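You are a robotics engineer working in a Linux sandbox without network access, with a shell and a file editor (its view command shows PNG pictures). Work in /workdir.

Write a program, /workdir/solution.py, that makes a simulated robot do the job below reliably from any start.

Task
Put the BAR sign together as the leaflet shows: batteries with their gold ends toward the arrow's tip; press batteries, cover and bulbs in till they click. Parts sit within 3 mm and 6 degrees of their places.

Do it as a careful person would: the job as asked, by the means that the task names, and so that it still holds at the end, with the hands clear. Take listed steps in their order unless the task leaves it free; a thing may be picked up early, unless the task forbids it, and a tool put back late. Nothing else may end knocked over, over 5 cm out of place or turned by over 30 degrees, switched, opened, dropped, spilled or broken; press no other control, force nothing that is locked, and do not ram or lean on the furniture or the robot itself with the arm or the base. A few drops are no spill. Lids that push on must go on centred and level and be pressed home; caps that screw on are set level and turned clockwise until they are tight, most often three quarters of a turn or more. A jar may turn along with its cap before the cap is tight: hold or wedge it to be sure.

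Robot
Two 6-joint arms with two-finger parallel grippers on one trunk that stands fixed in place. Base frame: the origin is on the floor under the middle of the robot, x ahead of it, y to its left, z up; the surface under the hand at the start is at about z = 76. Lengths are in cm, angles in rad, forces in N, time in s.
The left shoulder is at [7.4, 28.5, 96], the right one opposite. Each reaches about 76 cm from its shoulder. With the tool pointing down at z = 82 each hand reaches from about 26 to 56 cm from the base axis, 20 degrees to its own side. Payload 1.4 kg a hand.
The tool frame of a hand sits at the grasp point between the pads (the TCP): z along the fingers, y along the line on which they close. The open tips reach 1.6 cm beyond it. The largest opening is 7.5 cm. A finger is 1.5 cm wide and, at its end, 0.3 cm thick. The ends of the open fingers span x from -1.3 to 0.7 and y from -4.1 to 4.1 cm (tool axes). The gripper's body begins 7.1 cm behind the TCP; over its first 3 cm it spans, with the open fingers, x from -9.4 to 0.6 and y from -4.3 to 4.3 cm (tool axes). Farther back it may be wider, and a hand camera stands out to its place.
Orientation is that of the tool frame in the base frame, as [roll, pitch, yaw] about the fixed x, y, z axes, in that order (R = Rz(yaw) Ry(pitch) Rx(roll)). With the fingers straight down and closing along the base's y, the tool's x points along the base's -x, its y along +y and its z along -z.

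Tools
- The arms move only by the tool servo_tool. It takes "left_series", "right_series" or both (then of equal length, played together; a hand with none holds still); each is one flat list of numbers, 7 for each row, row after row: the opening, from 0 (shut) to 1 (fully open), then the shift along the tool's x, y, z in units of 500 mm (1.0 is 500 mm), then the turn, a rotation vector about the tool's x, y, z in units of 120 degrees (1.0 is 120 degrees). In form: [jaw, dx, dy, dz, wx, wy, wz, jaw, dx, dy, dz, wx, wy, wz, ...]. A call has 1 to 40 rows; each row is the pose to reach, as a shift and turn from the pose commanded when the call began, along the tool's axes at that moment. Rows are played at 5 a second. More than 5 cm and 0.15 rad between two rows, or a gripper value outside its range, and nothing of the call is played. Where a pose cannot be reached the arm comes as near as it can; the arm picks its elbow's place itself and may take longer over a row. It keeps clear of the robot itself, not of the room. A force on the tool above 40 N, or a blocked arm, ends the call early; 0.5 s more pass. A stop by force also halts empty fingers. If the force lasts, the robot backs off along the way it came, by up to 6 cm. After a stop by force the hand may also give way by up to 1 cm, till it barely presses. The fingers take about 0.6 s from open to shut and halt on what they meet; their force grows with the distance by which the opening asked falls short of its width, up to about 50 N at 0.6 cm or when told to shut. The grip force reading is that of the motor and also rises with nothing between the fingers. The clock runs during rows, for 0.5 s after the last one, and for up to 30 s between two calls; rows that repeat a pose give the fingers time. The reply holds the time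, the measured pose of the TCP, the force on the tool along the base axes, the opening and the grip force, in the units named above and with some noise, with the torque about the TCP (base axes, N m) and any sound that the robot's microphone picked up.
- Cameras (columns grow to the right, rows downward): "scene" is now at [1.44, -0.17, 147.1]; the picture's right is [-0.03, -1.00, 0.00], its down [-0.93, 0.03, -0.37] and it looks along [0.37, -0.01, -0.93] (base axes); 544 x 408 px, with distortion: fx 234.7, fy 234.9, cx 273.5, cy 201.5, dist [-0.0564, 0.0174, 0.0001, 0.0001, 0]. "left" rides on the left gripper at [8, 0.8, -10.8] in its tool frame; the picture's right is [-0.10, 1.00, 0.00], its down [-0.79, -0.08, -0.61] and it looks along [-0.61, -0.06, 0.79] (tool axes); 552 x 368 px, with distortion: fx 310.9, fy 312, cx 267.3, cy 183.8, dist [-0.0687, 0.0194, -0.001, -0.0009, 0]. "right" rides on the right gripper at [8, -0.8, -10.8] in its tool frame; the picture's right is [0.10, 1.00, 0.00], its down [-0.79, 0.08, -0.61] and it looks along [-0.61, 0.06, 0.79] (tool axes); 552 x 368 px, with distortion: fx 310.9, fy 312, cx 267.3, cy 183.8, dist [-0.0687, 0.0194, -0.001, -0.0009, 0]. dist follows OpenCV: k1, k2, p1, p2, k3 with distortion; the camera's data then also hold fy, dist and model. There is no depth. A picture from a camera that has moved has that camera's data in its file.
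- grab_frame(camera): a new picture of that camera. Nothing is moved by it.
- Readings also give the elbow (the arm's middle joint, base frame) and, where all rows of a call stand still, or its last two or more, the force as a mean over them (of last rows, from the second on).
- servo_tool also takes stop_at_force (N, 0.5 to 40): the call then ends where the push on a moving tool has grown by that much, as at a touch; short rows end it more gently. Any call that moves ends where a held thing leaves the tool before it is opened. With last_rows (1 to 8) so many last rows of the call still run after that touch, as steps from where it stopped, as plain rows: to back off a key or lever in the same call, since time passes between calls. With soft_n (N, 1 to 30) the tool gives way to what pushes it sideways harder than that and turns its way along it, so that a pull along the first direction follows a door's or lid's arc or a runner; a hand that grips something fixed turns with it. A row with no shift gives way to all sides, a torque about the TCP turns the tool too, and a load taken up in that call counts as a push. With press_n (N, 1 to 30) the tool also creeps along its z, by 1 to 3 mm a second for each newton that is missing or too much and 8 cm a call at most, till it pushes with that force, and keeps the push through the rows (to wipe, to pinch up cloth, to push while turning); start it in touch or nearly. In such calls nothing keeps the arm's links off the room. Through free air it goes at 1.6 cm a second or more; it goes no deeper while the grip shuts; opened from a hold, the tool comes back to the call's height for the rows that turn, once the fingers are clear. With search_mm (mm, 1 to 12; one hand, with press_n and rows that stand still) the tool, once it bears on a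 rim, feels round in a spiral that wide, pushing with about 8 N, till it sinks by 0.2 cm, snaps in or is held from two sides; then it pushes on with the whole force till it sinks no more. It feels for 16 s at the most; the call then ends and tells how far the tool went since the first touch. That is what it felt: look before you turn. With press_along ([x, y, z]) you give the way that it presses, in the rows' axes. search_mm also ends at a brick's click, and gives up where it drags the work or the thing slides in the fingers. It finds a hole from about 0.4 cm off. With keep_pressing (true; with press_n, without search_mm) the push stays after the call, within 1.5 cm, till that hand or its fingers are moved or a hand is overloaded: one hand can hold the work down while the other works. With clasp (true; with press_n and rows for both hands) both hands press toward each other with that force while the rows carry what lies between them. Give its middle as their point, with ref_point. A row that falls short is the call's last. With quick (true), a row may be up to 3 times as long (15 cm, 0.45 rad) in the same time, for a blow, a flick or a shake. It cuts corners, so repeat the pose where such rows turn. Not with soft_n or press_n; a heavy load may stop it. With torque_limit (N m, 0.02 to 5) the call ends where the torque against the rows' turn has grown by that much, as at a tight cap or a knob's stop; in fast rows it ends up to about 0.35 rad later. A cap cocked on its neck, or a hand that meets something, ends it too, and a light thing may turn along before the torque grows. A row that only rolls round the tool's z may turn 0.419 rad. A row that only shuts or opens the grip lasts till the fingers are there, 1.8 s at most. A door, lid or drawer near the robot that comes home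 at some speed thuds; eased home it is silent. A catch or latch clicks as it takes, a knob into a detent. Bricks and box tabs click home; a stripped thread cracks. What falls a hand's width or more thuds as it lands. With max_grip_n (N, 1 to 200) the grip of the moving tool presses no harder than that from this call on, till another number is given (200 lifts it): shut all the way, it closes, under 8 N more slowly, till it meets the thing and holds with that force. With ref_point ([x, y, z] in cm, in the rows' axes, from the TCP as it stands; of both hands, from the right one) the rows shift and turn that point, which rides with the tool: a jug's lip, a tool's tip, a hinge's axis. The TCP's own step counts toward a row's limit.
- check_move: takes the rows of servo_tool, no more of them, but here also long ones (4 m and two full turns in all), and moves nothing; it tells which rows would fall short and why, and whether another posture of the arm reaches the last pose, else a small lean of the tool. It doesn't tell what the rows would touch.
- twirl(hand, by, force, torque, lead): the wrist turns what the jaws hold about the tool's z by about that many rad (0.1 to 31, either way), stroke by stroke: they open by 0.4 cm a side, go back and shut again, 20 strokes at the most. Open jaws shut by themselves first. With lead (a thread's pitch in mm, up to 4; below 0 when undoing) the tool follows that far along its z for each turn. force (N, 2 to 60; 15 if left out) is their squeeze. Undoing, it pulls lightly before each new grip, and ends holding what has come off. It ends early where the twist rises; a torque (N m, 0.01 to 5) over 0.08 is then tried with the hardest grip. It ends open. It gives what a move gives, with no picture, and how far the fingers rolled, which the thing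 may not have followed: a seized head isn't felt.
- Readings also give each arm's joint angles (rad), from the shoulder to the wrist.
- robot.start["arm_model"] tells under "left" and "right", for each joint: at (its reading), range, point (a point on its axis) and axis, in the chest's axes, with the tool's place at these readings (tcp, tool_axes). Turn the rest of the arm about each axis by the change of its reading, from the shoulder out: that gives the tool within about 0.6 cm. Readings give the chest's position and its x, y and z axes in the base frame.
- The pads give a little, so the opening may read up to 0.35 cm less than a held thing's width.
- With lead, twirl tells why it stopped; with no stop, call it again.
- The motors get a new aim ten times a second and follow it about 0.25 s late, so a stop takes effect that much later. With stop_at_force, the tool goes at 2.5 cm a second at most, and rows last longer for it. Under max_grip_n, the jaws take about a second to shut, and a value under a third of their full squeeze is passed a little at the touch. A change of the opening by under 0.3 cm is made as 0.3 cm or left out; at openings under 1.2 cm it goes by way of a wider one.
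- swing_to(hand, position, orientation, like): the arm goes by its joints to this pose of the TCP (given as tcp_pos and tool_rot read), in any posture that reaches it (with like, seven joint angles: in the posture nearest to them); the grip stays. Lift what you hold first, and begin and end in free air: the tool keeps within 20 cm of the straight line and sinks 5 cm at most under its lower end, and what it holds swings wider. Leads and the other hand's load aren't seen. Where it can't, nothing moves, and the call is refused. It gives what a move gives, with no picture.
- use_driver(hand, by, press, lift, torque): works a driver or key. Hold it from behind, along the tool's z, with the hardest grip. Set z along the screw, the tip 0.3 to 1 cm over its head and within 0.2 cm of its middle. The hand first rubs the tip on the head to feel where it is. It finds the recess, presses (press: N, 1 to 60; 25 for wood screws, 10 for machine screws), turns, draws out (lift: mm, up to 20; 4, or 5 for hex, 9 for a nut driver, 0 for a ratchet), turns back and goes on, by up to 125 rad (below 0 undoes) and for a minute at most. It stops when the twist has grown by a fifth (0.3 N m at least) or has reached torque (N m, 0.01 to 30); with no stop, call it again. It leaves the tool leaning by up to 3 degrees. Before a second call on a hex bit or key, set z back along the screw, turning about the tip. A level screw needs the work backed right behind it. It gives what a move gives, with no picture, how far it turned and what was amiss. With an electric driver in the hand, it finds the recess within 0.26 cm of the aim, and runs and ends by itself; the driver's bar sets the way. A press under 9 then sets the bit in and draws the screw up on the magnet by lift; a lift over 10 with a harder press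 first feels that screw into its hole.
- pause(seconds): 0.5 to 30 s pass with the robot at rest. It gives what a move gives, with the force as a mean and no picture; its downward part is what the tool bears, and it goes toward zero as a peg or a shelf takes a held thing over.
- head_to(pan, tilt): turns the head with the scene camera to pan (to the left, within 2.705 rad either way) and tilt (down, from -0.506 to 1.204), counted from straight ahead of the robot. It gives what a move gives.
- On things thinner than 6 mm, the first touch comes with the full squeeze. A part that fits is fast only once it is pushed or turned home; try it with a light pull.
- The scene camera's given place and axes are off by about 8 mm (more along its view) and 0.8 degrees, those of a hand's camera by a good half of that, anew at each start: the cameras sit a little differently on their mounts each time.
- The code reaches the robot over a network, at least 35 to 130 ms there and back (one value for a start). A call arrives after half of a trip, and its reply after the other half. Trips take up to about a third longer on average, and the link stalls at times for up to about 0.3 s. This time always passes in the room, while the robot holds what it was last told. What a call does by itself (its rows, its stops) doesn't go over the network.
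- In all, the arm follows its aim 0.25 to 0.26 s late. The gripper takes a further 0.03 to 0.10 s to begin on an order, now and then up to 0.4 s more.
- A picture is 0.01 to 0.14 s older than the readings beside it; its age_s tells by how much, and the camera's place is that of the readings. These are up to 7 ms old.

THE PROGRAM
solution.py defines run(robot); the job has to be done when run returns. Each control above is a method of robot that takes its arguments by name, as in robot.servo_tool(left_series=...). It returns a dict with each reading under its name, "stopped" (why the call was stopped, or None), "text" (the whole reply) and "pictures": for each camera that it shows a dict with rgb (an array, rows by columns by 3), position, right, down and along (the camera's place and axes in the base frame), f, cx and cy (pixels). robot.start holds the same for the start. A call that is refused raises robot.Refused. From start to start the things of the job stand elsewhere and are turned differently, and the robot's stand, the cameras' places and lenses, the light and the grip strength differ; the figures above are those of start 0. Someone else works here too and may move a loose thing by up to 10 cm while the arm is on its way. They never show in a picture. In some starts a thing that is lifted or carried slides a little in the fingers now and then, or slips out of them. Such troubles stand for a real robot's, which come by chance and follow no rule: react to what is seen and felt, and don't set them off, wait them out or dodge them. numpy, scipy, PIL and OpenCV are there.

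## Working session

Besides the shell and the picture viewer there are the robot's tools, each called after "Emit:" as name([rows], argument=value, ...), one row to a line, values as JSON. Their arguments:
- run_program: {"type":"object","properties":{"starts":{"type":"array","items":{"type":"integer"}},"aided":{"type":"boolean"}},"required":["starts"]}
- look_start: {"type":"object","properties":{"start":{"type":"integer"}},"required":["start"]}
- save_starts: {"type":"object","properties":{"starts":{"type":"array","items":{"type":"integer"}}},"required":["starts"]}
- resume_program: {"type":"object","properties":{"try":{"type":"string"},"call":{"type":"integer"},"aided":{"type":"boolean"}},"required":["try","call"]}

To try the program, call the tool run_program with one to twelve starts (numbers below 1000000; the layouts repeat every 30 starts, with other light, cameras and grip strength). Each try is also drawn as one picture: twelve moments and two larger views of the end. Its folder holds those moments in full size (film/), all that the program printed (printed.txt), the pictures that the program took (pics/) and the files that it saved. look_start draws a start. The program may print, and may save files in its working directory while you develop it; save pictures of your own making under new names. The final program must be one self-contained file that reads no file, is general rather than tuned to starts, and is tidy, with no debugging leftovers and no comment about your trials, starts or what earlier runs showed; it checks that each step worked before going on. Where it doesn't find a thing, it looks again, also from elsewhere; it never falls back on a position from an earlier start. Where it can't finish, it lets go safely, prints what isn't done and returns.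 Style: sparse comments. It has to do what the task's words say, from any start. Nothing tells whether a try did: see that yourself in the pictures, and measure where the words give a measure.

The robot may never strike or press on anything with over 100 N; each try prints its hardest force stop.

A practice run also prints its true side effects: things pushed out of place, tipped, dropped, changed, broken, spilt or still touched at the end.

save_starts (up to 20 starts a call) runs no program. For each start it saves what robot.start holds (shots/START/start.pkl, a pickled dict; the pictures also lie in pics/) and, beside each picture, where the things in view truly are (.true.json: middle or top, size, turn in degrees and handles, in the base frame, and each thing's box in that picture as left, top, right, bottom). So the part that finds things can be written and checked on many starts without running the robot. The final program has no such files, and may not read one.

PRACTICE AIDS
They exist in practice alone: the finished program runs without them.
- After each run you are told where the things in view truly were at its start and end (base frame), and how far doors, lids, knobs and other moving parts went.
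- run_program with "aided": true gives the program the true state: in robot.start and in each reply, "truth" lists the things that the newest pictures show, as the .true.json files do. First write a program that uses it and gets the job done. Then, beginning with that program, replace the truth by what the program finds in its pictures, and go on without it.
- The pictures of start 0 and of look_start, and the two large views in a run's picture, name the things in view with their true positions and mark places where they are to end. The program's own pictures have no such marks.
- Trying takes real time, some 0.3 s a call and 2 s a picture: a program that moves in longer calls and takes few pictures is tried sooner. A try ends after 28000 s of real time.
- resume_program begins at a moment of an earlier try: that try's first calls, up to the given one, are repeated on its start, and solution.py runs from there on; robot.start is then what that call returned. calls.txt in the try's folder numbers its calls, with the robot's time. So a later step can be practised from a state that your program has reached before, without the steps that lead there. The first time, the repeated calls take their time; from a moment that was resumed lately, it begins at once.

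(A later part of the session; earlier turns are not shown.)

```bash
cd /workdir; cat src/e_arm.py src/f_room.py
```

```text
# ---------------------------------------------------------------- arms

JOINTS = [0, 1, 3, 4, 5, 6]
# Learnt for each arm: six joint offsets, the sag of three joints, the base's shift, the first joint's play.
ERROR_SPREAD = np.array([0.04] * 6 + [0.012] * 3 + [1.5] * 3 + [0.002])
PLAY = np.array([0.0022, 0.0005, 0.0005, 0.0005, 0.001, 0.0005])
TRAIL = np.array([0.0024, 0.006, 0.004, 0.004, 0.0034, 0.0032])
STIFFNESS = np.array([6000, 7500, 6500, 1100, 1000, 1000])


class Arm:
    def __init__(self, robot, side):
        self.robot, self.side = robot, side
        start, model = robot.start, robot.start['arm_model'][side]
        chest = pose(start['chest position'], rot(rotvec(np.array(start['chest axes']).T)))
        self.zero, self.limits = np.array(model['at'])[JOINTS], np.array(model['range'])[JOINTS]
        self.points = apply(chest, np.array(model['point'])[JOINTS])
        self.axes = unit(np.array(model['axis'])[JOINTS] @ chest[:3, :3].T)
        self.tool_at_zero = chest @ pose(model['tcp'], rot(rotvec(np.array(model['tool_axes']).T)))
        self.base = self.points[0]
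        upper, fore = unit(np.diff(self.points[1:4], axis=0))
        self.limits[2, 0] = self.zero[2] - np.arccos(upper @ fore)
        self.outward = np.sign(self.base[1])
        self.forget()
        self.way = np.zeros(6)
        self.heard, self.load = '', np.zeros((0, 3))
        self.note(start)
        self.command, self.aim, self.astray = self.read, self.q, False
        self.opening, self.measured = self.width, False
        self.mount = inv(self.read) @ Picture(start['pictures'][side]).place

    def forget(self):
        self.errors, self.sightings = np.zeros(len(ERROR_SPREAD)), []

    def note(self, reply):
        turn = Rotation.from_euler('xyz', reply[self.side + '_tool_rot']).as_matrix()
        self.read = pose(reply[self.side + '_tcp_pos'], turn)
        self.q = self.inverse(self.read[None], np.array(reply[self.side + '_joint angles'])[JOINTS], False)[0][0]
        self.width = reply[self.side + '_width']
        self.force = np.array(reply[self.side + '_contact_force'])

    def chain(self, q):
        """Tool poses, joint points and joint axes for rows of joint angles."""
        T, points, axes = np.tile(np.eye(4), (len(q), 1, 1)), [], []
        for point, axis, angle in zip(self.points, self.axes, (q - self.zero).T):
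            points.append(T[:, :3, :3] @ point + T[:, :3, 3])
            axes.append(T[:, :3, :3] @ axis)
            link = np.tile(np.eye(4), (len(q), 1, 1))
            link[:, :3, :3] = Rotation.from_rotvec(np.outer(angle, axis)).as_matrix()
            link[:, :3, 3] = point - link[:, :3, :3] @ point
            T = T @ link
        return T @ self.tool_at_zero, np.stack(points, 1), np.stack(axes, 1)

    def true_chain(self, q, errors):
        T, points, axes = self.chain(q)
        true = q + errors[:6]
        levers = np.cross(axes[:, 1:4], T[:, None, :3, 3] - points[:, 1:4])[..., 2]
        true[:, 1:4] += errors[6:9] * levers / 40
        T, points, axes = self.chain(true)
        return pose(errors[9:12]) @ T, points + errors[9:12], axes

    def inverse(self, goals, q=None, true=True):
        """Joint angles for tool poses, and how far each set stays inside the joints' ranges."""
        if q is None:
            q = np.tile([0, 0.7, 1.3, 0.8, np.pi / 2, 0], (len(goals), 1))
            for joint, now, wanted in ((0, lambda T: T[:, :3, 3] - self.base, goals[:, :3, 3] - self.base),
                                       (5, lambda T: T[:, :3, 1], goals[:, :3, 1])):
                T, _, axes = self.chain(q)
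                turn = np.arctan2(wanted[:, 1], wanted[:, 0]) - np.arctan2(now(T)[:, 1], now(T)[:, 0])
                q[:, joint] += turn * np.sign(axes[:, joint, 2])
        q = np.broadcast_to(q, (len(goals), 6)).copy()
        busy, miss = np.arange(len(goals)), np.ones(len(goals))
        for _ in range(25):
            T, points, axes = self.true_chain(q[busy], self.errors) if true else self.chain(q[busy])
            turn = rotvec(goals[busy, :3, :3] @ T[:, :3, :3].transpose(0, 2, 1))
            e = np.c_[(goals[busy, :3, 3] - T[:, :3, 3]) / 30, turn]
            Jt = np.concatenate([np.cross(axes, T[:, None, :3, 3] - points) / 30, axes], 2)
            step = np.linalg.solve(Jt @ Jt.transpose(0, 2, 1) + 1e-5 * np.eye(6), Jt @ e[..., None])[..., 0]
            q[busy] += step / np.maximum(1, np.abs(step).max(1) / 0.4)[:, None]
            miss[busy] = np.abs(e).max(1)
            busy = busy[miss[busy] > 5e-5]
            if not len(busy):
                break
        q[:, [0, 5]] = (q[:, [0, 5]] + np.pi) % (2 * np.pi) - np.pi
        margin = np.minimum(q - self.limits[:, 0], self.limits[:, 1] - q)
        margin[:, 2] *= np.abs(margin[:, 2])  # a nearly straight elbow leaves little reach to spare
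        return q, np.where(miss < 1e-3, margin.min(1), -1)

    def first_reached(self, goals, margin=0.25):
        reached = self.inverse(np.array(goals))[1] > margin
        return goals[reached.argmax()] if reached.any() else None

    def predicted(self, q, way, errors):
        play = PLAY + np.eye(6)[0] * errors[12]
        return self.true_chain(np.atleast_2d(q - play * way), errors)[0]

    @property
    def tool(self):
        """Where the tool truly is, as far as is known."""
        return self.predicted(self.q, self.way, self.errors)[0]

    def learn(self, tool, info):
        """Refits the arm's errors with one more sighting of the tool's true pose."""
        floor = np.diag(np.square([0.0015] * 3 + [0.05] * 3))
        weight = np.linalg.cholesky(np.linalg.inv(np.linalg.inv(info + 1e-3 * np.eye(6)) + floor)).T
        self.sightings.append((self.q, self.way, tool, weight))
        q, way, seen, weights = (np.array(column) for column in zip(*self.sightings))

        def miss(errors):
            D = inv(seen) @ self.predicted(q, way, errors)
            return (weights @ np.c_[rotvec(D[:, :3, :3]), D[:, :3, 3]][..., None])[..., 0]

        prior = np.diag(1 / ERROR_SPREAD ** 2)
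        for _ in range(3):
            r = miss(self.errors)
            J = np.array([(miss(self.errors + e) - r).ravel() for e in np.eye(len(prior)) * 1e-5]).T / 1e-5
            weighted = J.T * np.repeat(1 / (1 + (r ** 2).sum(1) / 40), 6)
            self.errors = self.errors - np.linalg.solve(weighted @ J + prior, weighted @ r.ravel() + prior @ self.errors)

    def play(self, poses, opening=None):
        """Sends commanded poses to the robot and tells whether all of them were played."""
        self.opening = float(np.clip(self.opening if opening is None else opening, 0, FULL))
        for i in range(0, len(poses), 40):
            moves = [between(self.command, T) for T in poses[i:i + 40]]
            rows = [np.r_[self.opening / FULL, d[3:] / 50, d[:3] / (120 * DEG)] for d in moves]
            try:
                reply = self.robot.servo_tool(**{self.side + '_series': np.ravel(rows).tolist()})
            except self.robot.Refused as refusal:
                self.astray = True
                raise Trouble(f'a move was refused ({refusal})')
            self.note(reply)
            self.heard += reply.get('heard') or ''
            self.command = poses[i:i + 40][-1]
            if reply['stopped'] or 'out of reach' in reply['text']:
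                self.command, self.aim, self.astray = self.read, self.q, True
                return False
        return True

    def rows(self, aims, pace=1.0):
        rows = []
        for a, b in zip(aims, aims[1:]):
            T = self.chain(np.linspace(a, b, 9))[0]
            d = np.array([between(A, B) for A, B in zip(T, T[1:])])
            n = int(max(norm(d[:, 3:]).max() / 3.2, norm(d[:, :3]).max() / 0.11) * 8 / pace) + 1
            rows += list(self.chain(np.linspace(a, b, n + 1)[1:])[0])
        return rows

    def push(self, force, origin=None):
        """The joints are springs: aims them so far beyond origin, or where they stand, that the tool pushes with this force."""
        self.regain()
        T, points, axes = self.true_chain(self.q[None], self.errors)
        aim = (self.q if origin is None else origin) + np.cross(axes[0], T[0, :3, 3] - points[0]) @ force / STIFFNESS
        rows = self.rows([self.aim, aim], 0.4)
        if self.play(rows + rows[-1:] * 2):
            self.aim = aim

    def follow(self, path, opening=None):
        """Moves through joint angles, leading each joint by as much as friction makes it trail."""
        play = PLAY + np.eye(6)[0] * self.errors[12]
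        last, way, aims = self.q - play * self.way, self.way, [self.aim]
        for q in path:
            way = np.where(np.abs(q - last) > 4e-4, np.sign(q - last), way)
            aims.append(q + (play + TRAIL) * way)
            last = q
        rows = self.rows(aims)
        self.way = way
        if not self.play(rows + rows[-1:], opening):
            raise Trouble(f'the {self.side} arm was stopped')
        self.aim = aims[-1]

    def straight(self, *goals, step=2.5, opening=None):
        """Moves the tool along straight lines, and waits where the way turns back so as not to cut the corner."""
        self.regain()
        tools, before = [], np.zeros(3)
        for start, goal in zip((self.tool,) + goals, goals):
            d, shift = between(start, goal), goal[:3, 3] - start[:3, 3]
            n = int(max(norm(d[3:]) / step, norm(d[:3]) / 0.09)) + 1
            tools += [start] * 3 * int(shift @ before < 0) + [start @ motion(d * (i + 1) / n) for i in range(n)]
            before = shift
        path, margin = self.inverse(np.array(tools), self.q)
        if margin.min() < 0:
            raise Trouble('a pose is out of reach')
        self.follow(path, opening)

    def rise(self, height):
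        """Goes straight up, or at full stretch as nearly so as it can."""
        inward = unit((self.base - self.tool[:3, 3]) * (1, 1, 0))
        goals = [shifted(self.tool, height * Z + back * inward) for back in (0, 0.15, 0.3, 0.6, 1, 2)]
        self.straight(goals[(self.inverse(np.array(goals))[1] > 0.01).argmax()])

    def gaps(self, tools, boxes, width):
        """How clear of the boxes the hand and the points of its load stay at each pose."""
        balls = np.vstack([hand_points(width), np.c_[self.load, np.zeros(len(self.load))]])
        P = balls[:, :3] @ tools[:, :3, :3].transpose(0, 2, 1) + tools[:, None, :3, 3]
        return (clearance(P, boxes) - balls[:, 3]).min(1)

    def travel(self, goal, boxes, opening=FULL):
        """Goes to a pose in free air, arching over whatever is in the way."""
        self.regain()
        end, margin = self.inverse(goal[None])
        if margin[0] < 0:
            raise Trouble('a pose is out of reach')
        tools = self.true_chain(np.linspace(self.q, end[0], 9), self.errors)[0]
        length = norm(np.diff(tools[:, :3, 3], axis=0)).sum() + 15 * norm(between(tools[0], goal)[:3])
        share = np.linspace(0, 1, int(length / 3) + 3)
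        plain = self.q + np.outer(share, end[0] - self.q)
        tools = self.true_chain(plain, self.errors)[0]
        inward = unit((self.base - tools[:, :3, 3]) * (1, 1, 0))
        ramp = np.minimum(share, 1 - share) * length
        opening = self.opening if len(self.load) else opening
        best = None
        for up, back in ((0, 0), (2, 0), (3, 3), (5, 1), (6, 6), (9, 3), (10, 10), (14, 8), (16, 16)):
            arch = tools.copy()
            arch[:, :3, 3] += (up * Z + back * inward) * np.tanh(1.2 * ramp / (up + 1))[:, None]
            path, margin = self.inverse(arch, plain)
            gaps = self.gaps(arch, boxes, max(self.width, opening))
            needed = np.minimum(1.8, np.minimum(gaps[0] + 0.2 * share * length, gaps[-1] + 0.2 * (1 - share) * length))
            short = (needed - gaps).max()
            if margin[1:].min() >= 0 and (best is None or short < best[0]):
                best = short, path
                if short < 0.05:
                    break
        if best is None or best[0] > 1.2:
            raise Trouble('no clear way')
        self.follow(best[1][1:], opening)

    def grip(self, opening):
        self.regain()
        self.play([self.command] * 4, opening)

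    def regain(self):
        """After a stop the commanded pose is unknown; an absolute move in free air settles it again."""
        if self.astray:
            angles = Rotation.from_matrix(self.read[:3, :3]).as_euler('xyz')
            goal, q = self.read, self.q
            try:
                self.note(self.robot.swing_to(hand=self.side, position=goal[:3, 3].tolist(), orientation=angles.tolist(),
                                              like=np.insert(q, 2, 0).tolist()))
            except self.robot.Refused:
                return
            self.command, self.aim, self.astray = goal, q, False

    def picture(self, mask=True):
        pic = Picture(self.robot.grab_frame(camera=self.side)['pictures'][self.side])
        pic.place = self.tool @ self.mount
        for piece in hand_outlines(self.width) if mask else []:
            pic.cover(apply(inv(self.mount), piece))
        return pic

    def measure_mount(self):
        """Finds how the camera sits on the hand from the outlines of its open fingers."""
        pic = self.picture(mask=False)
        fit = Fit(pic, self.tool, lambda eye: finger_edges(self.width), [0.004] * 3 + [0.4] * 3,
                  [24, 18, 12, 8, 5, 3, 2], pivot=pic.place)
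        if fit.share > 0.7:
            self.mount, self.measured = inv(fit.pose) @ pic.place, True
            self.forget()


# ---------------------------------------------------------------- what is where

# Views for learning an arm's errors: the thing, a place in its frame, and the hand's azimuth, least tilt and roll.
VIEWS = {
    'left': [('sign', (0, -6, 14), -10, 20, 0), ('sign', (-9, -4, 9), 0, 25, 0), ('sign', (9, -5, 10), -20, 25, 0),
             ('sign', (-13, -4, 8), 0, 20, 80), ('sign', (-4, -13, 10), 0, 10, -30), ('sign', (14, -13, 10), 10, 15, 0)],
    'right': [('sign', (15, -7, 14), 35, 22, 0), ('sign', (10, -11, 11), 50, 20, 0), ('sign', (17, -5, 8), 35, 28, 0),
              ('sign', (18, -14, 10), 40, 10, 30), ('board', (20, -10, 17), 0, 10, 0), ('board', (27, -4, 15), -5, 12, 0)],
}
TABLE_TOP, TRUNK = block((15, -120, TABLE - 10), (130, 120, TABLE)), block((-15, -11, 60), (16.5, 11, 125))
TILTS = [rot(rot(Z * way * np.pi / 4) @ X * angle * DEG) for way in range(8) for angle in (8, 16, 24, 32)]


class Room:
    """Both arms, and what is known of the things on the table."""

    def __init__(self, robot):
        self.robot = robot
        self.arms = [Arm(robot, 'left'), Arm(robot, 'right')]
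        self.parts = [Battery(), Battery(), Cover(), Tile('B', 'cream'), Tile('A', 'yellow'), Tile('R', 'teal')]
        self.parts += [Bulb(colour) for colour, places in SOCKETS.items() for _ in places]
        self.board, self.sign, self.eye = Board(), Sign(self.parts), None

    @property
    def loose(self):
        return [part for part in self.parts if not part.fitted]

    def solids(self, *skipped):
        things = [thing for thing in [self.board, self.sign] + self.parts if thing.pose is not None and thing not in skipped]
        astray = self.sign in things and not self.sign.sure
        return [box for thing in things for box in carried(thing.pose, thing.solid)] + (carried(self.board.pose, [self.board.sign_room]) if astray else [])

    def boxes(self, *skipped):
        """All that a hand has to keep clear of."""
        backdrop = [] if self.board.pose is None else carried(self.board.pose, self.board.backdrop)
        return [TABLE_TOP, TRUNK] + backdrop + self.solids(*skipped)

    def screens(self, *skipped):
        """All that can hide an edge from a camera."""
        boxes = carried(self.board.pose, [self.board.tray]) + carried(self.sign.pose, self.sign.fittings)
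        for part in self.parts:
            if part.fitted and isinstance(part, Slab):
                boxes.append((part.pose, part.half))
            elif part.pose is not None and part not in skipped:
                boxes += [(B, half + 0.16) for B, half in carried(part.pose, part.solid)]
        return boxes

    def ground(self, *skipped):
        """A function that gives the height of the topmost surface under points."""
        def cell(P):
            return np.clip(np.round((P[..., :2] + (0, 100)) * 5), 0, 999).astype(np.int32)

        heights = np.full((1000, 1000), TABLE, np.float32)
        for C in sorted((apply(B, corners(half)) for B, half in self.solids(*skipped)), key=lambda C: C[:, 2].max()):
            cv2.fillConvexPoly(heights, cv2.convexHull(cell(C)), C[:, 2].max())
        return lambda P: heights[tuple(np.moveaxis(cell(P), -1, 0)[::-1])]

    def park(self, arm):
        home = pose((20, 48 * arm.outward, TABLE + 23), DOWN)
        if norm(arm.tool[:3, 3] - home[:3, 3]) > 4:
            arm.travel(home, self.boxes())

    def use(self, arm):
        for other in self.arms:
            if other is not arm:
                self.park(other)

    def scene(self):
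        """A picture from the head, with the arms out of the way."""
        self.use(None)
        pic = Picture(self.robot.grab_frame(camera='scene')['pictures']['scene'])
        if self.eye is not None:
            pic.place = self.eye
        return pic

    def find_board(self):
        """The board, level and at its known height, fixes the head camera's place."""
        top = TABLE + BOARD_HEIGHT
        places = grid(np.arange(40, 80, 1.5), np.arange(-35, 35, 1.5), np.arange(-110, -69, 4) * DEG)
        poses = np.array([level((x, y, top), yaw) for x, y, yaw in places])
        for pan, tilt in ((0, 0.95), (0, 1.1), (0.3, 0.9), (-0.3, 0.9)):
            self.robot.head_to(pan=pan, tilt=tilt)
            pic = self.scene()
            fit = best_fit((Fit(pic, guess, self.board.edges, [0.014] * 3 + [1.2] * 3, [5, 4, 3, 2], pivot=pic.place)
                            for _, guess in search(pic, self.board, poses, (0, 0, 0.03, 1, 1, 0), 2)), 0.45, 60)
            if fit:
                self.board.pose = flat(fit.pose, top)
                self.eye = pic.place = self.board.pose @ inv(fit.pose) @ pic.place
                return pic
        raise Trouble('the board is not in sight')

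    def find_sign(self, pic):
        sign = self.sign
        places = grid(np.arange(-36, 20, 1.5), np.arange(-15, 13, 1.5), np.arange(-40, 41, 5) * DEG)
        poses = np.array([self.board.pose @ level((x, y, 0), yaw) for x, y, yaw in places])
        screens = sign.fittings + [(part.seat, part.half) for part in self.parts if part.fitted]
        fit = best_fit((Fit(pic, guess, sign.edges, (0.002, 0.002, 0.05, 1, 1, 0.05), [3, 2, 2, 1.5], carried(guess, screens))
                        for _, guess in search(pic, sign, poses, (0, 0, 0.05, 1, 1, 0), 2)), 0.45, 90)
        if not fit:
            raise Trouble('the sign is not in sight')
        self.move_sign(fit.pose)

    def move_sign(self, seen):
        self.sign.pose, self.sign.sure = flat(seen, TABLE + BOARD_HEIGHT), True
        for part in self.parts:
            if part.fitted:
                part.pose = self.sign.pose @ part.seat

    def fit_target(self, target, arm, pic, rough=False):
        """Fits the sign or the board in a hand's picture. With rough, the arm may be far from where it is thought to be."""
        starts = [None]
        if rough:
            turns = np.arange(-14, 15, 1.75) * DEG
            steps = grid(turns, turns, (-0.07, 0, 0.07), [0], [0], (-2, 0, 2))
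            poses = pic.place @ np.array([motion(d) for d in steps]) @ inv(pic.place) @ target.pose
            starts = [T for _, T in search(pic, target, poses, [0.03] * 3 + [0.6] * 3, 5, 1.2)]
        spread = [0.05] * 3 + [2] * 3 if rough else [0.02] * 3 + [0.7] * 3
        fits = (Fit(pic, target.pose, target.edges, spread, reaches, self.screens(), pivot=arm.tool, start=start)
                for start in starts for reaches in ([7, 5, 3, 2], [13, 9, 5, 3, 2], [24, 18, 14, 10, 7, 4, 2, 2]))
        return best_fit(fits, 0.72 if rough else 0.66, 50 if rough else 28, 0.85)

    def calibrate(self, arm):
        """Learns an arm's errors from several views of the sign and the board."""
        self.use(arm)
        for name, place, azimuth, tilt, roll in VIEWS[arm.side]:
            target = getattr(self, name)
            turns = [hand_turn(azimuth * DEG, (tilt + more) * DEG, roll * DEG) for more in range(0, 31, 5)]
            goal = arm.first_reached([pose(apply(target.pose, place), turn) for turn in turns])
            if goal is not None:
                arm.travel(goal, self.boxes())
                if not arm.measured:
                    arm.measure_mount()
                pic = arm.picture()
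                fit = (arm.sightings and self.fit_target(target, arm, pic)) or self.fit_target(target, arm, pic, rough=True)
                if fit:
                    arm.learn(target.pose @ inv(fit.pose) @ arm.tool, fit.info)
        return len(arm.sightings) >= 3

    def settled(self, part, places):
        """The poses in which a part can lie at these places: level, and tipped over a step where there is one."""
        ground, hull = self.ground(*self.loose), part.hull
        poses = np.array([pose(p) for p in places]).reshape(-1, 1, 4, 4) @ np.array(part.rests)
        poses = poses.reshape(-1, 4, 4)
        poses = poses[part.tips | (poses[:, 2, 2] < 0.9) | (poses[:, 2, 3] < TABLE + BOARD_HEIGHT + part.half[2] + 0.1)]
        found = [poses, self.board.pose @ part.homes]
        for some in np.array_split(poses, len(poses) // 500 + 1) if part.tips else []:
            tipped = some[np.ptp(ground(some[:, None, :3, 3] + hull @ some[:, :3, :3].transpose(0, 2, 1)), axis=1) > 0.5]
            turns = np.array(TILTS) @ tipped[:, None, :3, :3]
            P = hull @ turns.swapaxes(2, 3)
            heights = (ground(P + tipped[:, None, None, :3, 3]) - P[..., 2]).max(2)
            rows, lowest = np.arange(len(tipped)), heights.argmin(1)
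            tipped[:, :3, :3], tipped[:, 2, 3] = turns[rows, lowest], heights[rows, lowest]
            found.append(tipped)
        return np.concatenate(found)

    def hunt(self, part, pic, near=None, within=3.0):
        """Poses at which the picture seems to show such a part, with their likeness, best first."""
        if near is None:
            P = apply(self.board.pose, grid(np.arange(-54, 54, 0.8), np.arange(-34, 23, 0.8), [0]))
            if part.colour == 'black':
                P = P[norm(apply(inv(self.sign.pose), P) - HOLDER * X) > 3]
        else:
            P = near[:3, 3] + grid(*[np.arange(-within, within + 0.1, 0.5)] * 2, [0])
        P[:, 2] = self.ground(*self.loose)(P)
        column = P[:, None] + np.linspace(0.6, 2 * part.half[2], 5)[:, None] * Z
        shown = sample(pic.colour(part.colour) * pic.free, pic.pixels(column)).max(1) > 0.3
        poses = self.settled(part, P[shown & (apply(inv(pic.place), P)[:, 2] > 4)])
        if near is not None:
            poses = np.concatenate([poses[norm(poses[:, :2, 3] - near[:2, 3]) < 1.5 * within], [near]])
        others = self.solids(part, self.board, self.sign)
        spread = np.multiply(part.spread, (0.6, 0.6, 0.8, 0.9, 0.9, 0.4) if part.tips else (0, 0, 1, 1, 1, near is not None))
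        found = search(pic, part, poses[clearance(poses[:, :3, 3], others) > 0.3], spread, 8)
        return [item for item in found if clearance(item[1][:3, 3], others) > 0.3]

    def fit_part(self, part, pic, near, within=3.0):
        """Fits a loose part that lies about at the given pose. A part that was seen well keeps its turn if the picture allows."""
        screens, ground, reaches = self.screens(part), self.ground(*self.loose), [7, 5, 3, 2, 2]
        if part.sure and part.skewed:
            guess = climb(pic, part, near, (0, 0, 0, 0.4, 0.4, 0.3))[1]
            fit = Fit(pic, guess, part.edges, np.multiply(part.spread, (0.15, 0.15, 0.15, 1, 1, 1)), reaches, screens)
            if fit.count >= 30 and fit.share > 0.88:
                return fit
        guesses = [near] + [guess for _, guess in self.hunt(part, pic, near, within)]
        resting = []
        for fit in (Fit(pic, guess, part.edges, part.spread, reaches, screens) for guess in guesses):
            hull, match = apply(fit.pose, part.hull), likeness(pic, part, fit.pose[None])[0]
            if match > 0.5 and (hull[:, 2] - ground(hull)).min() < 0.8 and fit.pose[2, 3] > ground(fit.pose[:3, 3]) - 1.5:
                fit.score += 40 * match
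                resting.append(fit)
        return best_fit(resting, 0.62, 14)
```

```bash
cd /workdir; cat src/g_plan.py
```

```text
# ---------------------------------------------------------------- choosing grips

NEVER, HOVER = 1e3, 3.5 * Z


class Planner(Room):
    """Chooses arms, holds and stopping places. Costs are sums of small risks; NEVER marks what cannot be done."""
    shunned = ()

    def costs(self, arm, tools, openings, boxes, spare):
        """The cost of standing at each tool pose, from the arm's stretch and the hand's nearness to the boxes."""
        shape, tools = tools.shape[:-2], tools.reshape(-1, 4, 4)
        openings, cost = np.broadcast_to(openings, shape).ravel(), np.full(len(tools), NEVER)
        live = np.flatnonzero(norm((tools[:, :3, 3] - 20 * tools[:, :3, 2] - arm.base)[:, :2]) < 57)
        if len(live):
            margin = arm.inverse(shifted(tools[live], HOVER))[1]
            live, margin = live[margin > spare], margin[margin > spare]
            cost[live] = 20 * np.maximum(0.55 - margin, 0) ** 2 + 6 * np.exp(-margin / 0.06)
        for opening in np.unique(openings[live]):
            mine, balls = live[openings[live] == opening], hand_points(opening)
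            P = balls[:, :3] @ tools[mine, :3, :3].transpose(0, 2, 1) + tools[mine, None, :3, 3]
            radius = np.broadcast_to(balls[:, 3] + 0.5 * (balls[:, 3] > 0), P.shape[:2])
            owner = np.broadcast_to(np.arange(len(mine))[:, None], P.shape[:2])
            P, radius, owner = P.reshape(-1, 3), radius.ravel(), owner.ravel()
            order = np.argsort(P[:, 2] - radius)
            P, radius, owner = P[order], radius[order], owner[order]
            bottom = P[:, 2] - radius
            for B, half in boxes:
                low = np.searchsorted(bottom, B[2, 3] + np.abs(B[2, :3]) @ half + 1)
                gaps, near = np.full(len(mine), 9.0), clearance(P[:low], [(B, half)], 4.2) - radius[:low]
                np.minimum.at(gaps, owner[:low][near < 1], near[near < 1])
                cost[mine] += np.where(gaps > 0.04, 5 * np.exp(-np.maximum(gaps, 0) / 0.2), NEVER)
        for failed in self.shunned:
            cost += 5 * np.exp(-np.square((tools - failed)[:, :3] * (4, 4, 4, 0.7)).sum((1, 2)))
        return cost.reshape(shape)

    def least(self, arm, places, turns, extra, holds, room, boxes, spare=0.015):
        """For each place and hold, the least cost over the turns of the part, and the tool pose that gives it."""
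        tools = places[:, None, None] @ np.array(turns)[None, None] @ np.array([hold[0] for hold in holds])[None, :, None]
        openings = np.minimum(np.round(np.array([[hold[1] + room] for hold in holds]) * 4) / 4, FULL)
        cost = self.costs(arm, tools, openings, boxes, spare) + extra
        best = cost.argmin(2)
        i, j = np.indices(best.shape)
        return cost[i, j, best], tools[i, j, best]

    def grasps(self, arm, part, holds, boxes):
        """Cost and tool pose of picking the part up where it lies, for each hold."""
        cost, tools = self.least(arm, part.pose[None], part.twins, part.awkwardness(part.twins), holds, part.room, boxes)
        return cost[0], tools[0]

    def seatings(self, arm, part, seat, holds):
        """Cost and tool pose of putting the part in its seat, for each hold."""
        cost, tools = self.least(arm, (self.sign.pose @ seat)[None], part.twins, part.awkwardness(part.twins), holds, 0.6,
                                 self.boxes(part), 0.03 if len(arm.load) else 0.14)
        return cost[0] + (np.arccos(-tools[0, :, 2, 2]) / (28 * DEG)) ** 4, tools[0]

    def stops(self, part, aside=False):
        """Free, level places where the part can be set down, in all its turns: between the arms, or aside."""
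        columns = np.arange(18, 43, 4) if aside else np.arange(-16, 13, 4)
        places = apply(self.board.pose, grid(columns, (-31, -26, -21, -10, -5), [0]))
        ground, ring = self.ground(part), grid(*[np.linspace(-1, 1, 9) * (norm(part.half[:2]) + 1.2)] * 2, [0])
        under = ground(places[:, None] + ring)
        places[:, 2] = under.max(1) + part.half[2]
        places = places[(np.ptp(under, axis=1) < 0.05) & (under.max(1) < TABLE + BOARD_HEIGHT + 0.1) & (places[:, 0] > 32)]
        return np.array([level(p, yaw) for p in places for yaw in np.arange(part.stances) * np.pi / 8]).reshape(-1, 4, 4)

    def onward(self, part, seat, stops):
        """What it costs to pick the part up at each stop and seat it."""
        total, holds, boxes = np.full(len(stops), NEVER), part.holds, self.boxes(part)
        turns = [twin for twin in part.twins if twin[2, 2] > 0.9999]
        for arm in self.arms:
            cost = self.seatings(arm, part, seat, holds)[0] + [hold[2] for hold in holds]
            best = [i for i in np.argsort(cost)[:4] if cost[i] < NEVER]
            if best:
                picking = self.least(arm, stops, turns, 0, [holds[i] for i in best], part.room, boxes)[0]
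                total = np.minimum(total, (picking + cost[best]).min(1))
        return np.minimum(total, 25 + 0.2 * norm(stops[:, :2, 3] - (38, 0)))

    def set_downs(self, arm, part, stops, hold):
        """Cost and tool pose of setting the part down at each stop; it may be let go leaning."""
        leans = [pose(R=rot(hold[0][:3, 1] * lean)) for lean in part.leans]
        leans = [shifted(T, Z * (-part.half[2] - apply(T, part.hull)[:, 2].min())) for T in leans]
        turns = [twin @ lean for lean in leans for twin in part.twins if twin[2, 2] > 0.9999]
        extra = np.repeat(np.square(part.leans) * 30, len(turns) // len(leans))
        cost, tools = self.least(arm, stops, turns, extra, [hold], part.room, self.boxes(part))
        return cost[:, 0], tools[:, 0]

    def pickups(self, part, *ignored):
        """Ways to pick the part up, as (cost, arm, hold, tool pose), cheapest first."""
        holds, boxes, ways = part.holds + part.skewed, self.boxes(part, *ignored), []
        for arm in self.arms:
            ways += [(cost + hold[2], arm, hold, tool) for hold, cost, tool in zip(holds, *self.grasps(arm, part, holds, boxes)) if cost < NEVER]
        return sorted(ways, key=lambda way: way[0])

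    def plan(self, part, seat):
        """The best way to pick the part up, followed by whether it is then seated or only handed on."""
        pickups, stops, ways, sides = self.pickups(part), self.stops(part), [], {}
        for arm in self.arms:
            mine = [way for way in pickups if way[1] is arm][:600]
            if mine:
                seating = self.seatings(arm, part, seat, [way[2] for way in mine])[0]
                ways += [(way[0] + cost, *way[1:], True) for way, cost in zip(mine, seating)]
        if pickups and len(stops) and min(way[0] for way in ways) > part.relay:
            onward = self.onward(part, seat, stops)
            for way in pickups:
                sides.setdefault((way[1], *np.round(way[2][0][:3, 1] / 1.5)), []).append(way)
            ways += [(cost + part.relay + (self.set_downs(arm, part, stops, hold)[0] + onward).min(), arm, hold, tool, False)
                     for side in sides.values() for cost, arm, hold, tool in side[:2]]
        best = min(ways, key=lambda way: way[0], default=None)
        return best if best and best[0] < NEVER else None

    def blockers(self, part):
        """The fewest loose parts that keep the hand from a good grip on this one."""
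        others = [other for other in self.loose if other is not part and other.pose is not None]
        choices = []
        for cost, arm, hold, tool in self.pickups(part, *others)[:150]:
            opening = min(hold[1] + part.room, FULL)
            near = [other for other in others if arm.gaps(tool[None], carried(other.pose, other.solid), opening)[0] < 0.8]
            choices.append((cost + 3 * len(near), near))
        return min(choices, key=lambda choice: choice[0], default=(0, []))[1]

    @staticmethod
    def stretch(arm, part, T):
        """How far out the wrist has to go to pinch a slab at this pose."""
        return min(norm((apply(T, s * (17 + part.half[k]) * np.eye(3)[k]) - arm.base)[:2]) + part.half[1 - k] for k in (0, 1) for s in (-1, 1))

    def nudge(self, arm, part):
        """A sideways push that turns a slab toward the arm: the shut hand's pose before it, and its shift."""
        centre, toward, options = part.pose[:3, 3], heading(part.pose[:3, 3] - arm.base), []
        for side, end, veer in itertools.product(range(4), (-1, 0, 1), (-0.45, 0, 0.45)):
            face = part.pose @ level((0, 0, 0), side * np.pi / 2)
            spot = apply(face, (-part.half[side % 2], end * (part.half[1 - side % 2] - 1.0), -0.15 * part.half[2]))
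            inward = unit(face[:3, 0] * (1, 1, 0))
            push, lever = 1.8 * rot(Z * veer) @ inward, np.cross(Z, spot - centre) / 2.7
            slide = np.linalg.solve(np.eye(3) + np.outer(lever, lever), push)
            after = pose(centre + slide, rot(Z * (lever @ slide) / 2.7) @ part.pose[:3, :3])
            gain = self.stretch(arm, part, part.pose) - self.stretch(arm, part, after)
            if gain > 0.3:
                for way, tilt, roll in grid(toward + np.arange(-2, 3) * 0.26, (0.35, 0.55, 0.75, 0.9), (-np.pi / 2, 0, np.pi / 2)):
                    turn = hand_turn(way, tilt, roll)
                    options.append((pose(spot - inward - turn @ (0.2, 0, 1.3), turn), push + 0.55 * inward, tilt ** 2 - 3 * gain))
        if not options:
            return None, None
        starts, shifts, cost = (np.array(column) for column in zip(*options))
        ends = np.array([shifted(T, shift) for T, shift in zip(starts, shifts)])
        cost += self.costs(arm, starts, 0, self.boxes(), 0.05) + self.costs(arm, ends, 0, self.boxes(part), 0.05)
        return (starts[cost.argmin()], shifts[cost.argmin()]) if cost.min() < NEVER / 2 else (None, None)
```

```bash
cd /workdir; cat src/h_job.py
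```

```text
# ---------------------------------------------------------------- the job

class Job(Planner):
    """While a part is held, grip is its pose in the tool's frame."""
    arm = part = grip = anchor = width = place = None

    def prepare(self):
        for arm in self.arms:
            arm.measure_mount()
        pic = self.find_board()
        self.find_sign(pic)
        self.survey(pic)
        for arm in self.arms:
            if not (self.calibrate(arm) or self.calibrate(arm)):
                raise Trouble(f'the {arm.side} hand does not see the sign')

    # -------- finding parts

    def sightings(self, part, pic):
        homes = self.board.pose @ part.homes
        homes = homes[clearance(homes[:, :3, 3], self.solids(part, self.board, self.sign)) > 0.3]
        for _, T in search(pic, part, homes, (0, 0, 0, 0.3, 0.3, 0), 8):
            yield homes[norm(homes[:, :3, 3] - T[:3, 3]).argmin()]
        yield from (T for _, T in self.hunt(part, pic))

    def survey(self, pic):
        for part in self.parts[::-1]:
            if part.pose is None:
                part.pose = next(self.sightings(part, pic), None)

    def view(self, place, back, side=1):
        """A picture of a place from the nearer hand. Far out, the hand rolls so that its camera still looks from above."""
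        for arm in sorted(self.arms, key=lambda arm: norm(arm.base - place)):
            turns = [hand_turn(heading(place - arm.base), tilt * DEG, side * arm.outward * 1.3 * (tilt > 25)) for tilt in range(10, 56, 5)]
            goal = arm.first_reached([pose(place, turn) @ pose(-back * Z) for turn in turns])
            if goal is not None:
                self.use(arm)
                arm.travel(goal, self.boxes())
                return arm.picture()
        return None

    def adopt(self, part, fit):
        part.sure = bool(fit)
        if fit:
            part.pose = part.tidy(fit.pose)
        return part.sure

    def spot(self, part, pic, within):
        return self.adopt(part, self.fit_part(part, pic, part.pose, within))

    def inspect(self, part):
        pictures = ((self.view(part.pose[:3, 3], back, side), within) for back, side, within in ((10, 1, 3.5), (15, -1, 8)))
        fits = (self.fit_part(part, pic, part.pose, within) for pic, within in pictures if pic)
        return self.adopt(part, best_fit(filter(None, fits), 0.66, 14, 0.85))

    def locate(self, part):
        """Makes sure of a part's pose; looks for it all over the table if it is not where it was."""
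        if part.sure or part.pose is not None and self.inspect(part):
            return
        part.pose = None
        for part.pose in list(self.sightings(part, self.scene()))[:4]:
            if self.inspect(part):
                return
        part.pose = None
        raise Trouble(f'the {part.name} is not in sight')

    def review(self):
        """Looks over the table for things that are no longer where they were."""
        pic = self.scene()
        for part in self.loose:
            part.sure = False
            if part.pose is not None and climb(pic, part, part.pose, (0, 0, 0.05, 0.5, 0.5, 0))[0] < 0.55:
                part.pose = None
        self.find_sign(pic)
        self.survey(pic)

    # -------- taking and holding

    def hover(self, part, arm, tool, opening):
        """Sees the part from above a tool pose, and moves that pose along with it."""
        self.use(arm)
        arm.travel(shifted(tool, HOVER), self.boxes(), opening)
        before = part.pose
        if not self.spot(part, arm.picture(), 1.5):
            raise Trouble(f'the {part.name} is not where it was')
        now = min((part.pose @ twin for twin in part.twins), key=lambda T: norm(between(before, T)))
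        return (now @ inv(before) if part.skewed else pose(now[:3, 3] - before[:3, 3])) @ tool

    def approach(self, part, arm, hold, tool):
        """Hovers over the part until the hand is in line with it; changes the hold if the planned one turns out poor."""
        for _ in range(4):
            aimed, moved = tool, self.hover(part, arm, tool, min(hold[1] + part.room, FULL))
            (cost,), (tool,) = self.grasps(arm, part, [hold], self.boxes(part))
            if cost > 12:
                ways = [way for way in self.pickups(part) if way[1] is arm]
                if not ways:
                    raise Trouble(f'the {part.name} needs another grip')
                _, _, hold, tool = min(ways, key=lambda way: way[0] + 3 * norm(between(moved, way[3]) * (6, 6, 6, 1, 1, 1)))
            if norm(between(aimed, tool) * (6, 6, 6, 1, 1, 1)) < 1:
                break
        return hold, tool

    def descend(self, arm, tool):
        self.shunned += (tool,)
        arm.straight(shifted(tool, 2.8 * Z), shifted(tool, 0.5 * Z), tool)
        if arm.tool[2, 3] > tool[2, 3] + 0.15:
            arm.straight(shifted(tool, min(arm.tool[2, 3] - tool[2, 3], 0.4) * -Z))
        if arm.tool[2, 3] > tool[2, 3] + 0.45:
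            raise Trouble('a finger met something')

    def take(self, part, arm, hold, tool):
        hold, tool = self.approach(part, arm, hold, tool)
        self.descend(arm, tool)
        seen = inv(arm.tool) @ part.pose
        arm.grip(0)
        if not 0.7 * hold[1] < arm.width < hold[1] + 0.8:
            raise Trouble(f'the {part.name} was missed')
        self.arm, self.part, self.width, part.sure = arm, part, arm.width, False
        self.grip = self.anchor = part.pinched(seen)
        arm.load = apply(self.grip, part.hull)
        arm.rise(3.5)
        self.fit_held(arm.picture(), pose(self.grip[:3, 3], seen[:3, :3]))
        self.anchor, self.shunned = self.grip, self.shunned[:-1]

    def holding(self):
        return self.part is not None and self.arm.width > 0.6 * self.width

    def fit_held(self, pic, *others):
        """Measures how the part sits in the fingers. The anchor, its last trusted grip, stands in for what the picture can't tell."""
        arm, part, tool = self.arm, self.part, self.arm.tool
        if not self.holding():
            raise Trouble(f'the {part.name} slipped out')
        screens = self.screens(part) + carried(self.sign.pose, self.sign.frames)

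        def fits(grips, play):
            for grip, reaches in itertools.product(grips, ([4, 3, 2, 2], [10, 7, 4, 3, 2, 2])):
                fit = Fit(pic, tool @ grip, part.edges, play, reaches, screens, tool @ pose(grip[:3, 3]))
                fit.slip = norm(between(tool @ self.anchor, fit.pose) * (2, 2, 2, 1, 1, 1))
                fit.score -= 8 * fit.slip
                yield fit

        fit = best_fit(fits([self.anchor, *others], part.play * (1 if others else 0.5)), 0.66, 14, 0.8)
        if not fit or fit.slip > 0.4:
            steps = grid([0], np.arange(-3, 4) * 0.15, [0], np.arange(-3, 4) * 0.4, [0], np.arange(-3, 4) * 0.4)
            middle = pose(self.grip[:3, 3])
            poses = tool @ middle @ np.array([motion(d) for d in steps]) @ inv(middle) @ self.grip
            grips = [inv(tool) @ T for _, T in search(pic, part, poses, [0.06] * 3 + [0.2] * 3, 4, 0.5)]
            fit = best_fit(fits([self.anchor, *others, *grips], part.play * 1.3), 0.55, 14)
            if fit and fit.slip > 0.4:
                self.anchor = inv(tool) @ fit.pose
        if fit:
            self.grip, self.width = inv(tool) @ fit.pose, arm.width
        part.pose = tool @ self.grip
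        arm.load = apply(self.grip, part.hull)
        return fit

    def carry(self, place):
        self.part.pose = None
        self.arm.travel(place @ inv(self.grip), self.boxes())

    def glide(self, place, *heights):
        self.arm.straight(*(shifted(place, height * Z) @ inv(self.grip) for height in heights))

    def drop_grip(self):
        self.part.pose, self.arm.load = self.arm.tool @ self.grip, np.zeros((0, 3))
        self.arm = self.part = self.grip = None

    def release(self):
        arm = self.arm
        arm.push(-Z)
        arm.grip(self.width + self.part.room / 2)
        self.drop_grip()
        arm.rise(4)
        arm.grip(FULL)
        return arm.picture()

    def set_down(self, seat=None):
        """Puts the held part where it can best be taken to its seat from, or else aside."""
        arm, part = self.arm, self.part
        stops = self.stops(part, aside=seat is None)
        cost, tools = self.set_downs(arm, part, stops, (inv(self.grip), self.width))
        if not len(stops) or cost.min() >= NEVER:
            raise Trouble(f'there is no place for the {part.name}')
        place = tools[(cost if seat is None else cost + self.onward(part, seat, stops)).argmin()] @ self.grip
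        self.carry(shifted(place, 2 * Z))
        self.fit_held(arm.picture())
        self.glide(place, 1.2, 0.3, -0.35)
        self.spot(part, self.release(), 2.0)

    # -------- making room

    def turn(self, part):
        """Nudges a slab that lies too far out to be gripped as it is turned."""
        arm = min(self.arms, key=lambda arm: norm(arm.base - part.pose[:3, 3]))
        tool, shift = self.nudge(arm, part) if part.skewed else (None, None)
        if tool is None:
            return False
        tool = self.hover(part, arm, tool, 0)
        self.descend(arm, tool)
        part.sure = False
        arm.straight(shifted(tool, shift), step=0.25)
        arm.straight(shifted(tool, 0.6 * shift))
        arm.rise(4)
        self.shunned = self.shunned[:-1]
        return True

    def free(self, part, *freeing):
        """Makes a part easier to grip by setting aside what is in the way, or by turning it."""
        blockers = [other for other in self.blockers(part) if other not in freeing]
        if not blockers and self.turn(part):
            return
        near = [other for other in self.loose if other.pose is not None and other not in (part, *freeing)]
        for other in blockers or sorted(near, key=lambda other: norm(other.pose[:3, 3] - part.pose[:3, 3]))[:1]:
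            self.locate(other)
            ways = self.pickups(other)
            if not ways:
                return self.free(other, part, *freeing)
            self.take(other, *ways[0][1:])
            return self.set_down()
        raise Trouble(f'the {part.name} cannot be gripped')

    # -------- seating

    def observe(self, seat, tracking=True):
        """Looks at the held part and the sign in one picture; returns the part's offset from the seat."""
        pic = self.arm.picture()
        self.fit_held(pic)
        fit = self.fit_target(self.sign, self.arm, pic)
        if not fit and not tracking:
            fit = self.fit_target(self.sign, self.arm, pic, rough=True)
            self.sign.sure = bool(fit)
            if not fit:
                raise Trouble('the sign is not where it was')
        if fit:
            self.move_sign(fit.pose)
            self.place = fit.pose @ seat
        return self.part.pose[:3, 3] - self.place[:3, 3]

    def line_up(self, seat, aside):
        """Brings the held part to just over its seat, looking after each move."""
        for _ in range(4):
            rough = norm((self.part.pose - self.place)[:2, 3]) > 0.6
            self.glide(shifted(self.place, aside), self.part.entry + 1.6, self.part.entry + (1.3 if rough else 0.6))
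            if norm((self.observe(seat) - aside)[:2]) < 0.27 and not rough:
                break

    def press(self, seat):
        """Presses the held part harder and harder until it clicks. With no click, a light pull tells whether it holds."""
        arm = self.arm
        for force in range(9, 40, 6):
            if 'snap' in arm.heard or arm.astray or arm.force[2] > 32:
                break
            arm.push(-force * Z)
        if 'snap' in arm.heard:
            return True
        arm.rise(1.2)
        return self.observe(seat)[2] < 0.2

    def insert(self, seat):
        """Lowers the held part into its seat. The camera judges distance least well, so further tries vary that."""
        arm, part = self.arm, self.part
        self.carry(shifted(self.sign.pose @ seat, HOVER))
        self.observe(seat, tracking=False)
        arm.heard = ''
        for attempt, vary in enumerate(part.blur * np.array([0, 0, -1, 1, 0, -1.7, 1.7, 0])):
            aside = vary * unit((part.pose - arm.tool @ arm.mount)[:3, 3] * (1, 1, 0))
            self.line_up(seat, aside)
            self.glide(shifted(self.place, aside), part.entry + 0.35, part.entry + 0.05, part.entry - 0.3)
            arm.push(-4 * Z, arm.aim)
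            inside = self.observe(seat)[2] < part.entry - 0.28 + 0.03 * attempt
            if 'snap' in arm.heard or inside and (not part.clicks or self.press(seat)):
                return self.release()
            arm.rise(part.entry + 1.6 + (self.place - part.pose)[2, 3])
        self.shunned += (self.place @ inv(self.grip),)
        raise Trouble(f'the {part.name} does not go in')

    def seated(self, part, seat, arm, pic):
        """Whether the picture shows the part in its seat; None if it can't tell."""
        sign = self.fit_target(self.sign, arm, pic)
        place = (sign.pose if sign else self.sign.pose) @ seat
        screens = self.screens(part) + carried(self.sign.pose, self.sign.frames)
        fit = best_fit((Fit(pic, place, part.edges, part.spread, reaches, screens) for reaches in ([4, 3, 2, 2], [12, 8, 5, 3, 2])), 0.6, 20, 0.85)
        if not fit:
            return None
        off = between(place, fit.pose)
        return norm(off[3:]) < 0.3 and norm(off[:3]) < 5 * DEG

    def advance(self, name, seat):
        """Brings a part one step nearer to its seat; tells whether it is there."""
        place = (self.sign.pose @ seat)[:3, 3]
        choices = sorted((part for part in self.loose if part.name == name), key=lambda part: NEVER if part.pose is None else norm(part.pose[:3, 3] - place))
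        for part in choices[:2]:
            self.locate(part)
            for other in self.loose:
                if not (other.sure or other.pose is None or len(other.homes)) and norm(other.pose[:2, 3] - part.pose[:2, 3]) < 18:
                    self.inspect(other)
            way = self.plan(part, seat)
            if way:
                break
        else:
            self.free(choices[0])
            return False
        _, arm, hold, tool, direct = way
        self.take(part, arm, hold, tool)
        (cost,), (tool,) = self.seatings(arm, part, seat, [(inv(self.grip), self.width)])
        if cost > (NEVER / 2 if direct else part.relay):
            self.set_down(seat)
            return False
        seat = inv(self.sign.pose) @ tool @ self.grip
        pic = self.insert(seat)
        part.pose = self.sign.pose @ seat
        if part.clicks or self.seated(part, seat, arm, pic):
            part.seat, self.shunned = seat, ()
        return part.fitted

    def empty_hands(self, name=None, seat=None):
        """Gets the hands up and empty after a step that failed. A part of the given name is kept near its seat."""
        for arm in self.arms:
            arm.regain()
            if arm is self.arm and not self.holding():
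                self.drop_grip()
            if arm is not self.arm and arm.opening == 0:
                arm.grip(arm.width + 1 if arm.width > 0.5 else 0)
            if arm.gaps(arm.tool[None], self.boxes(self.part), arm.width)[0] < 2:
                arm.rise(3)
        if self.part:
            self.set_down(seat if self.part.name == name else None)

    def install(self, name, seat):
        upset = False
        for _ in range(18):
            try:
                if upset:
                    self.empty_hands(name, seat)
                    self.review()
                upset = False
                if self.advance(name, seat):
                    return
            except Trouble as trouble:
                print(f'Trying again: {trouble}.')
                upset = True
        raise Trouble(f'the {name} is not in its place')

    def assemble(self):
        self.prepare()
        for name, seat in SEATS:
            self.install(name, seat)

    def withdraw(self):
        """Leaves the hands empty and clear; a part that can't be taken anywhere is lowered where it is."""
        for attempt in range(4):
            try:
                if self.holding() and attempt > 1:
                    hull = apply(self.arm.tool, self.arm.load)
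                    self.arm.straight(shifted(self.arm.tool, Z * (self.ground(self.part)(hull) - hull[:, 2]).max()))
                    self.release()
                self.empty_hands()
                return self.use(None)
            except Trouble as trouble:
                print(f'While withdrawing: {trouble}.')


def run(robot):
    job = Job(robot)
    try:
        job.assemble()
    except (Trouble, robot.Refused) as trouble:
        print(f'Giving up: {trouble}.')
    job.withdraw()
    missing = [part.name for part in job.loose]
    print('Not done: ' + ', '.join(missing) if missing else 'The sign is assembled.')
```

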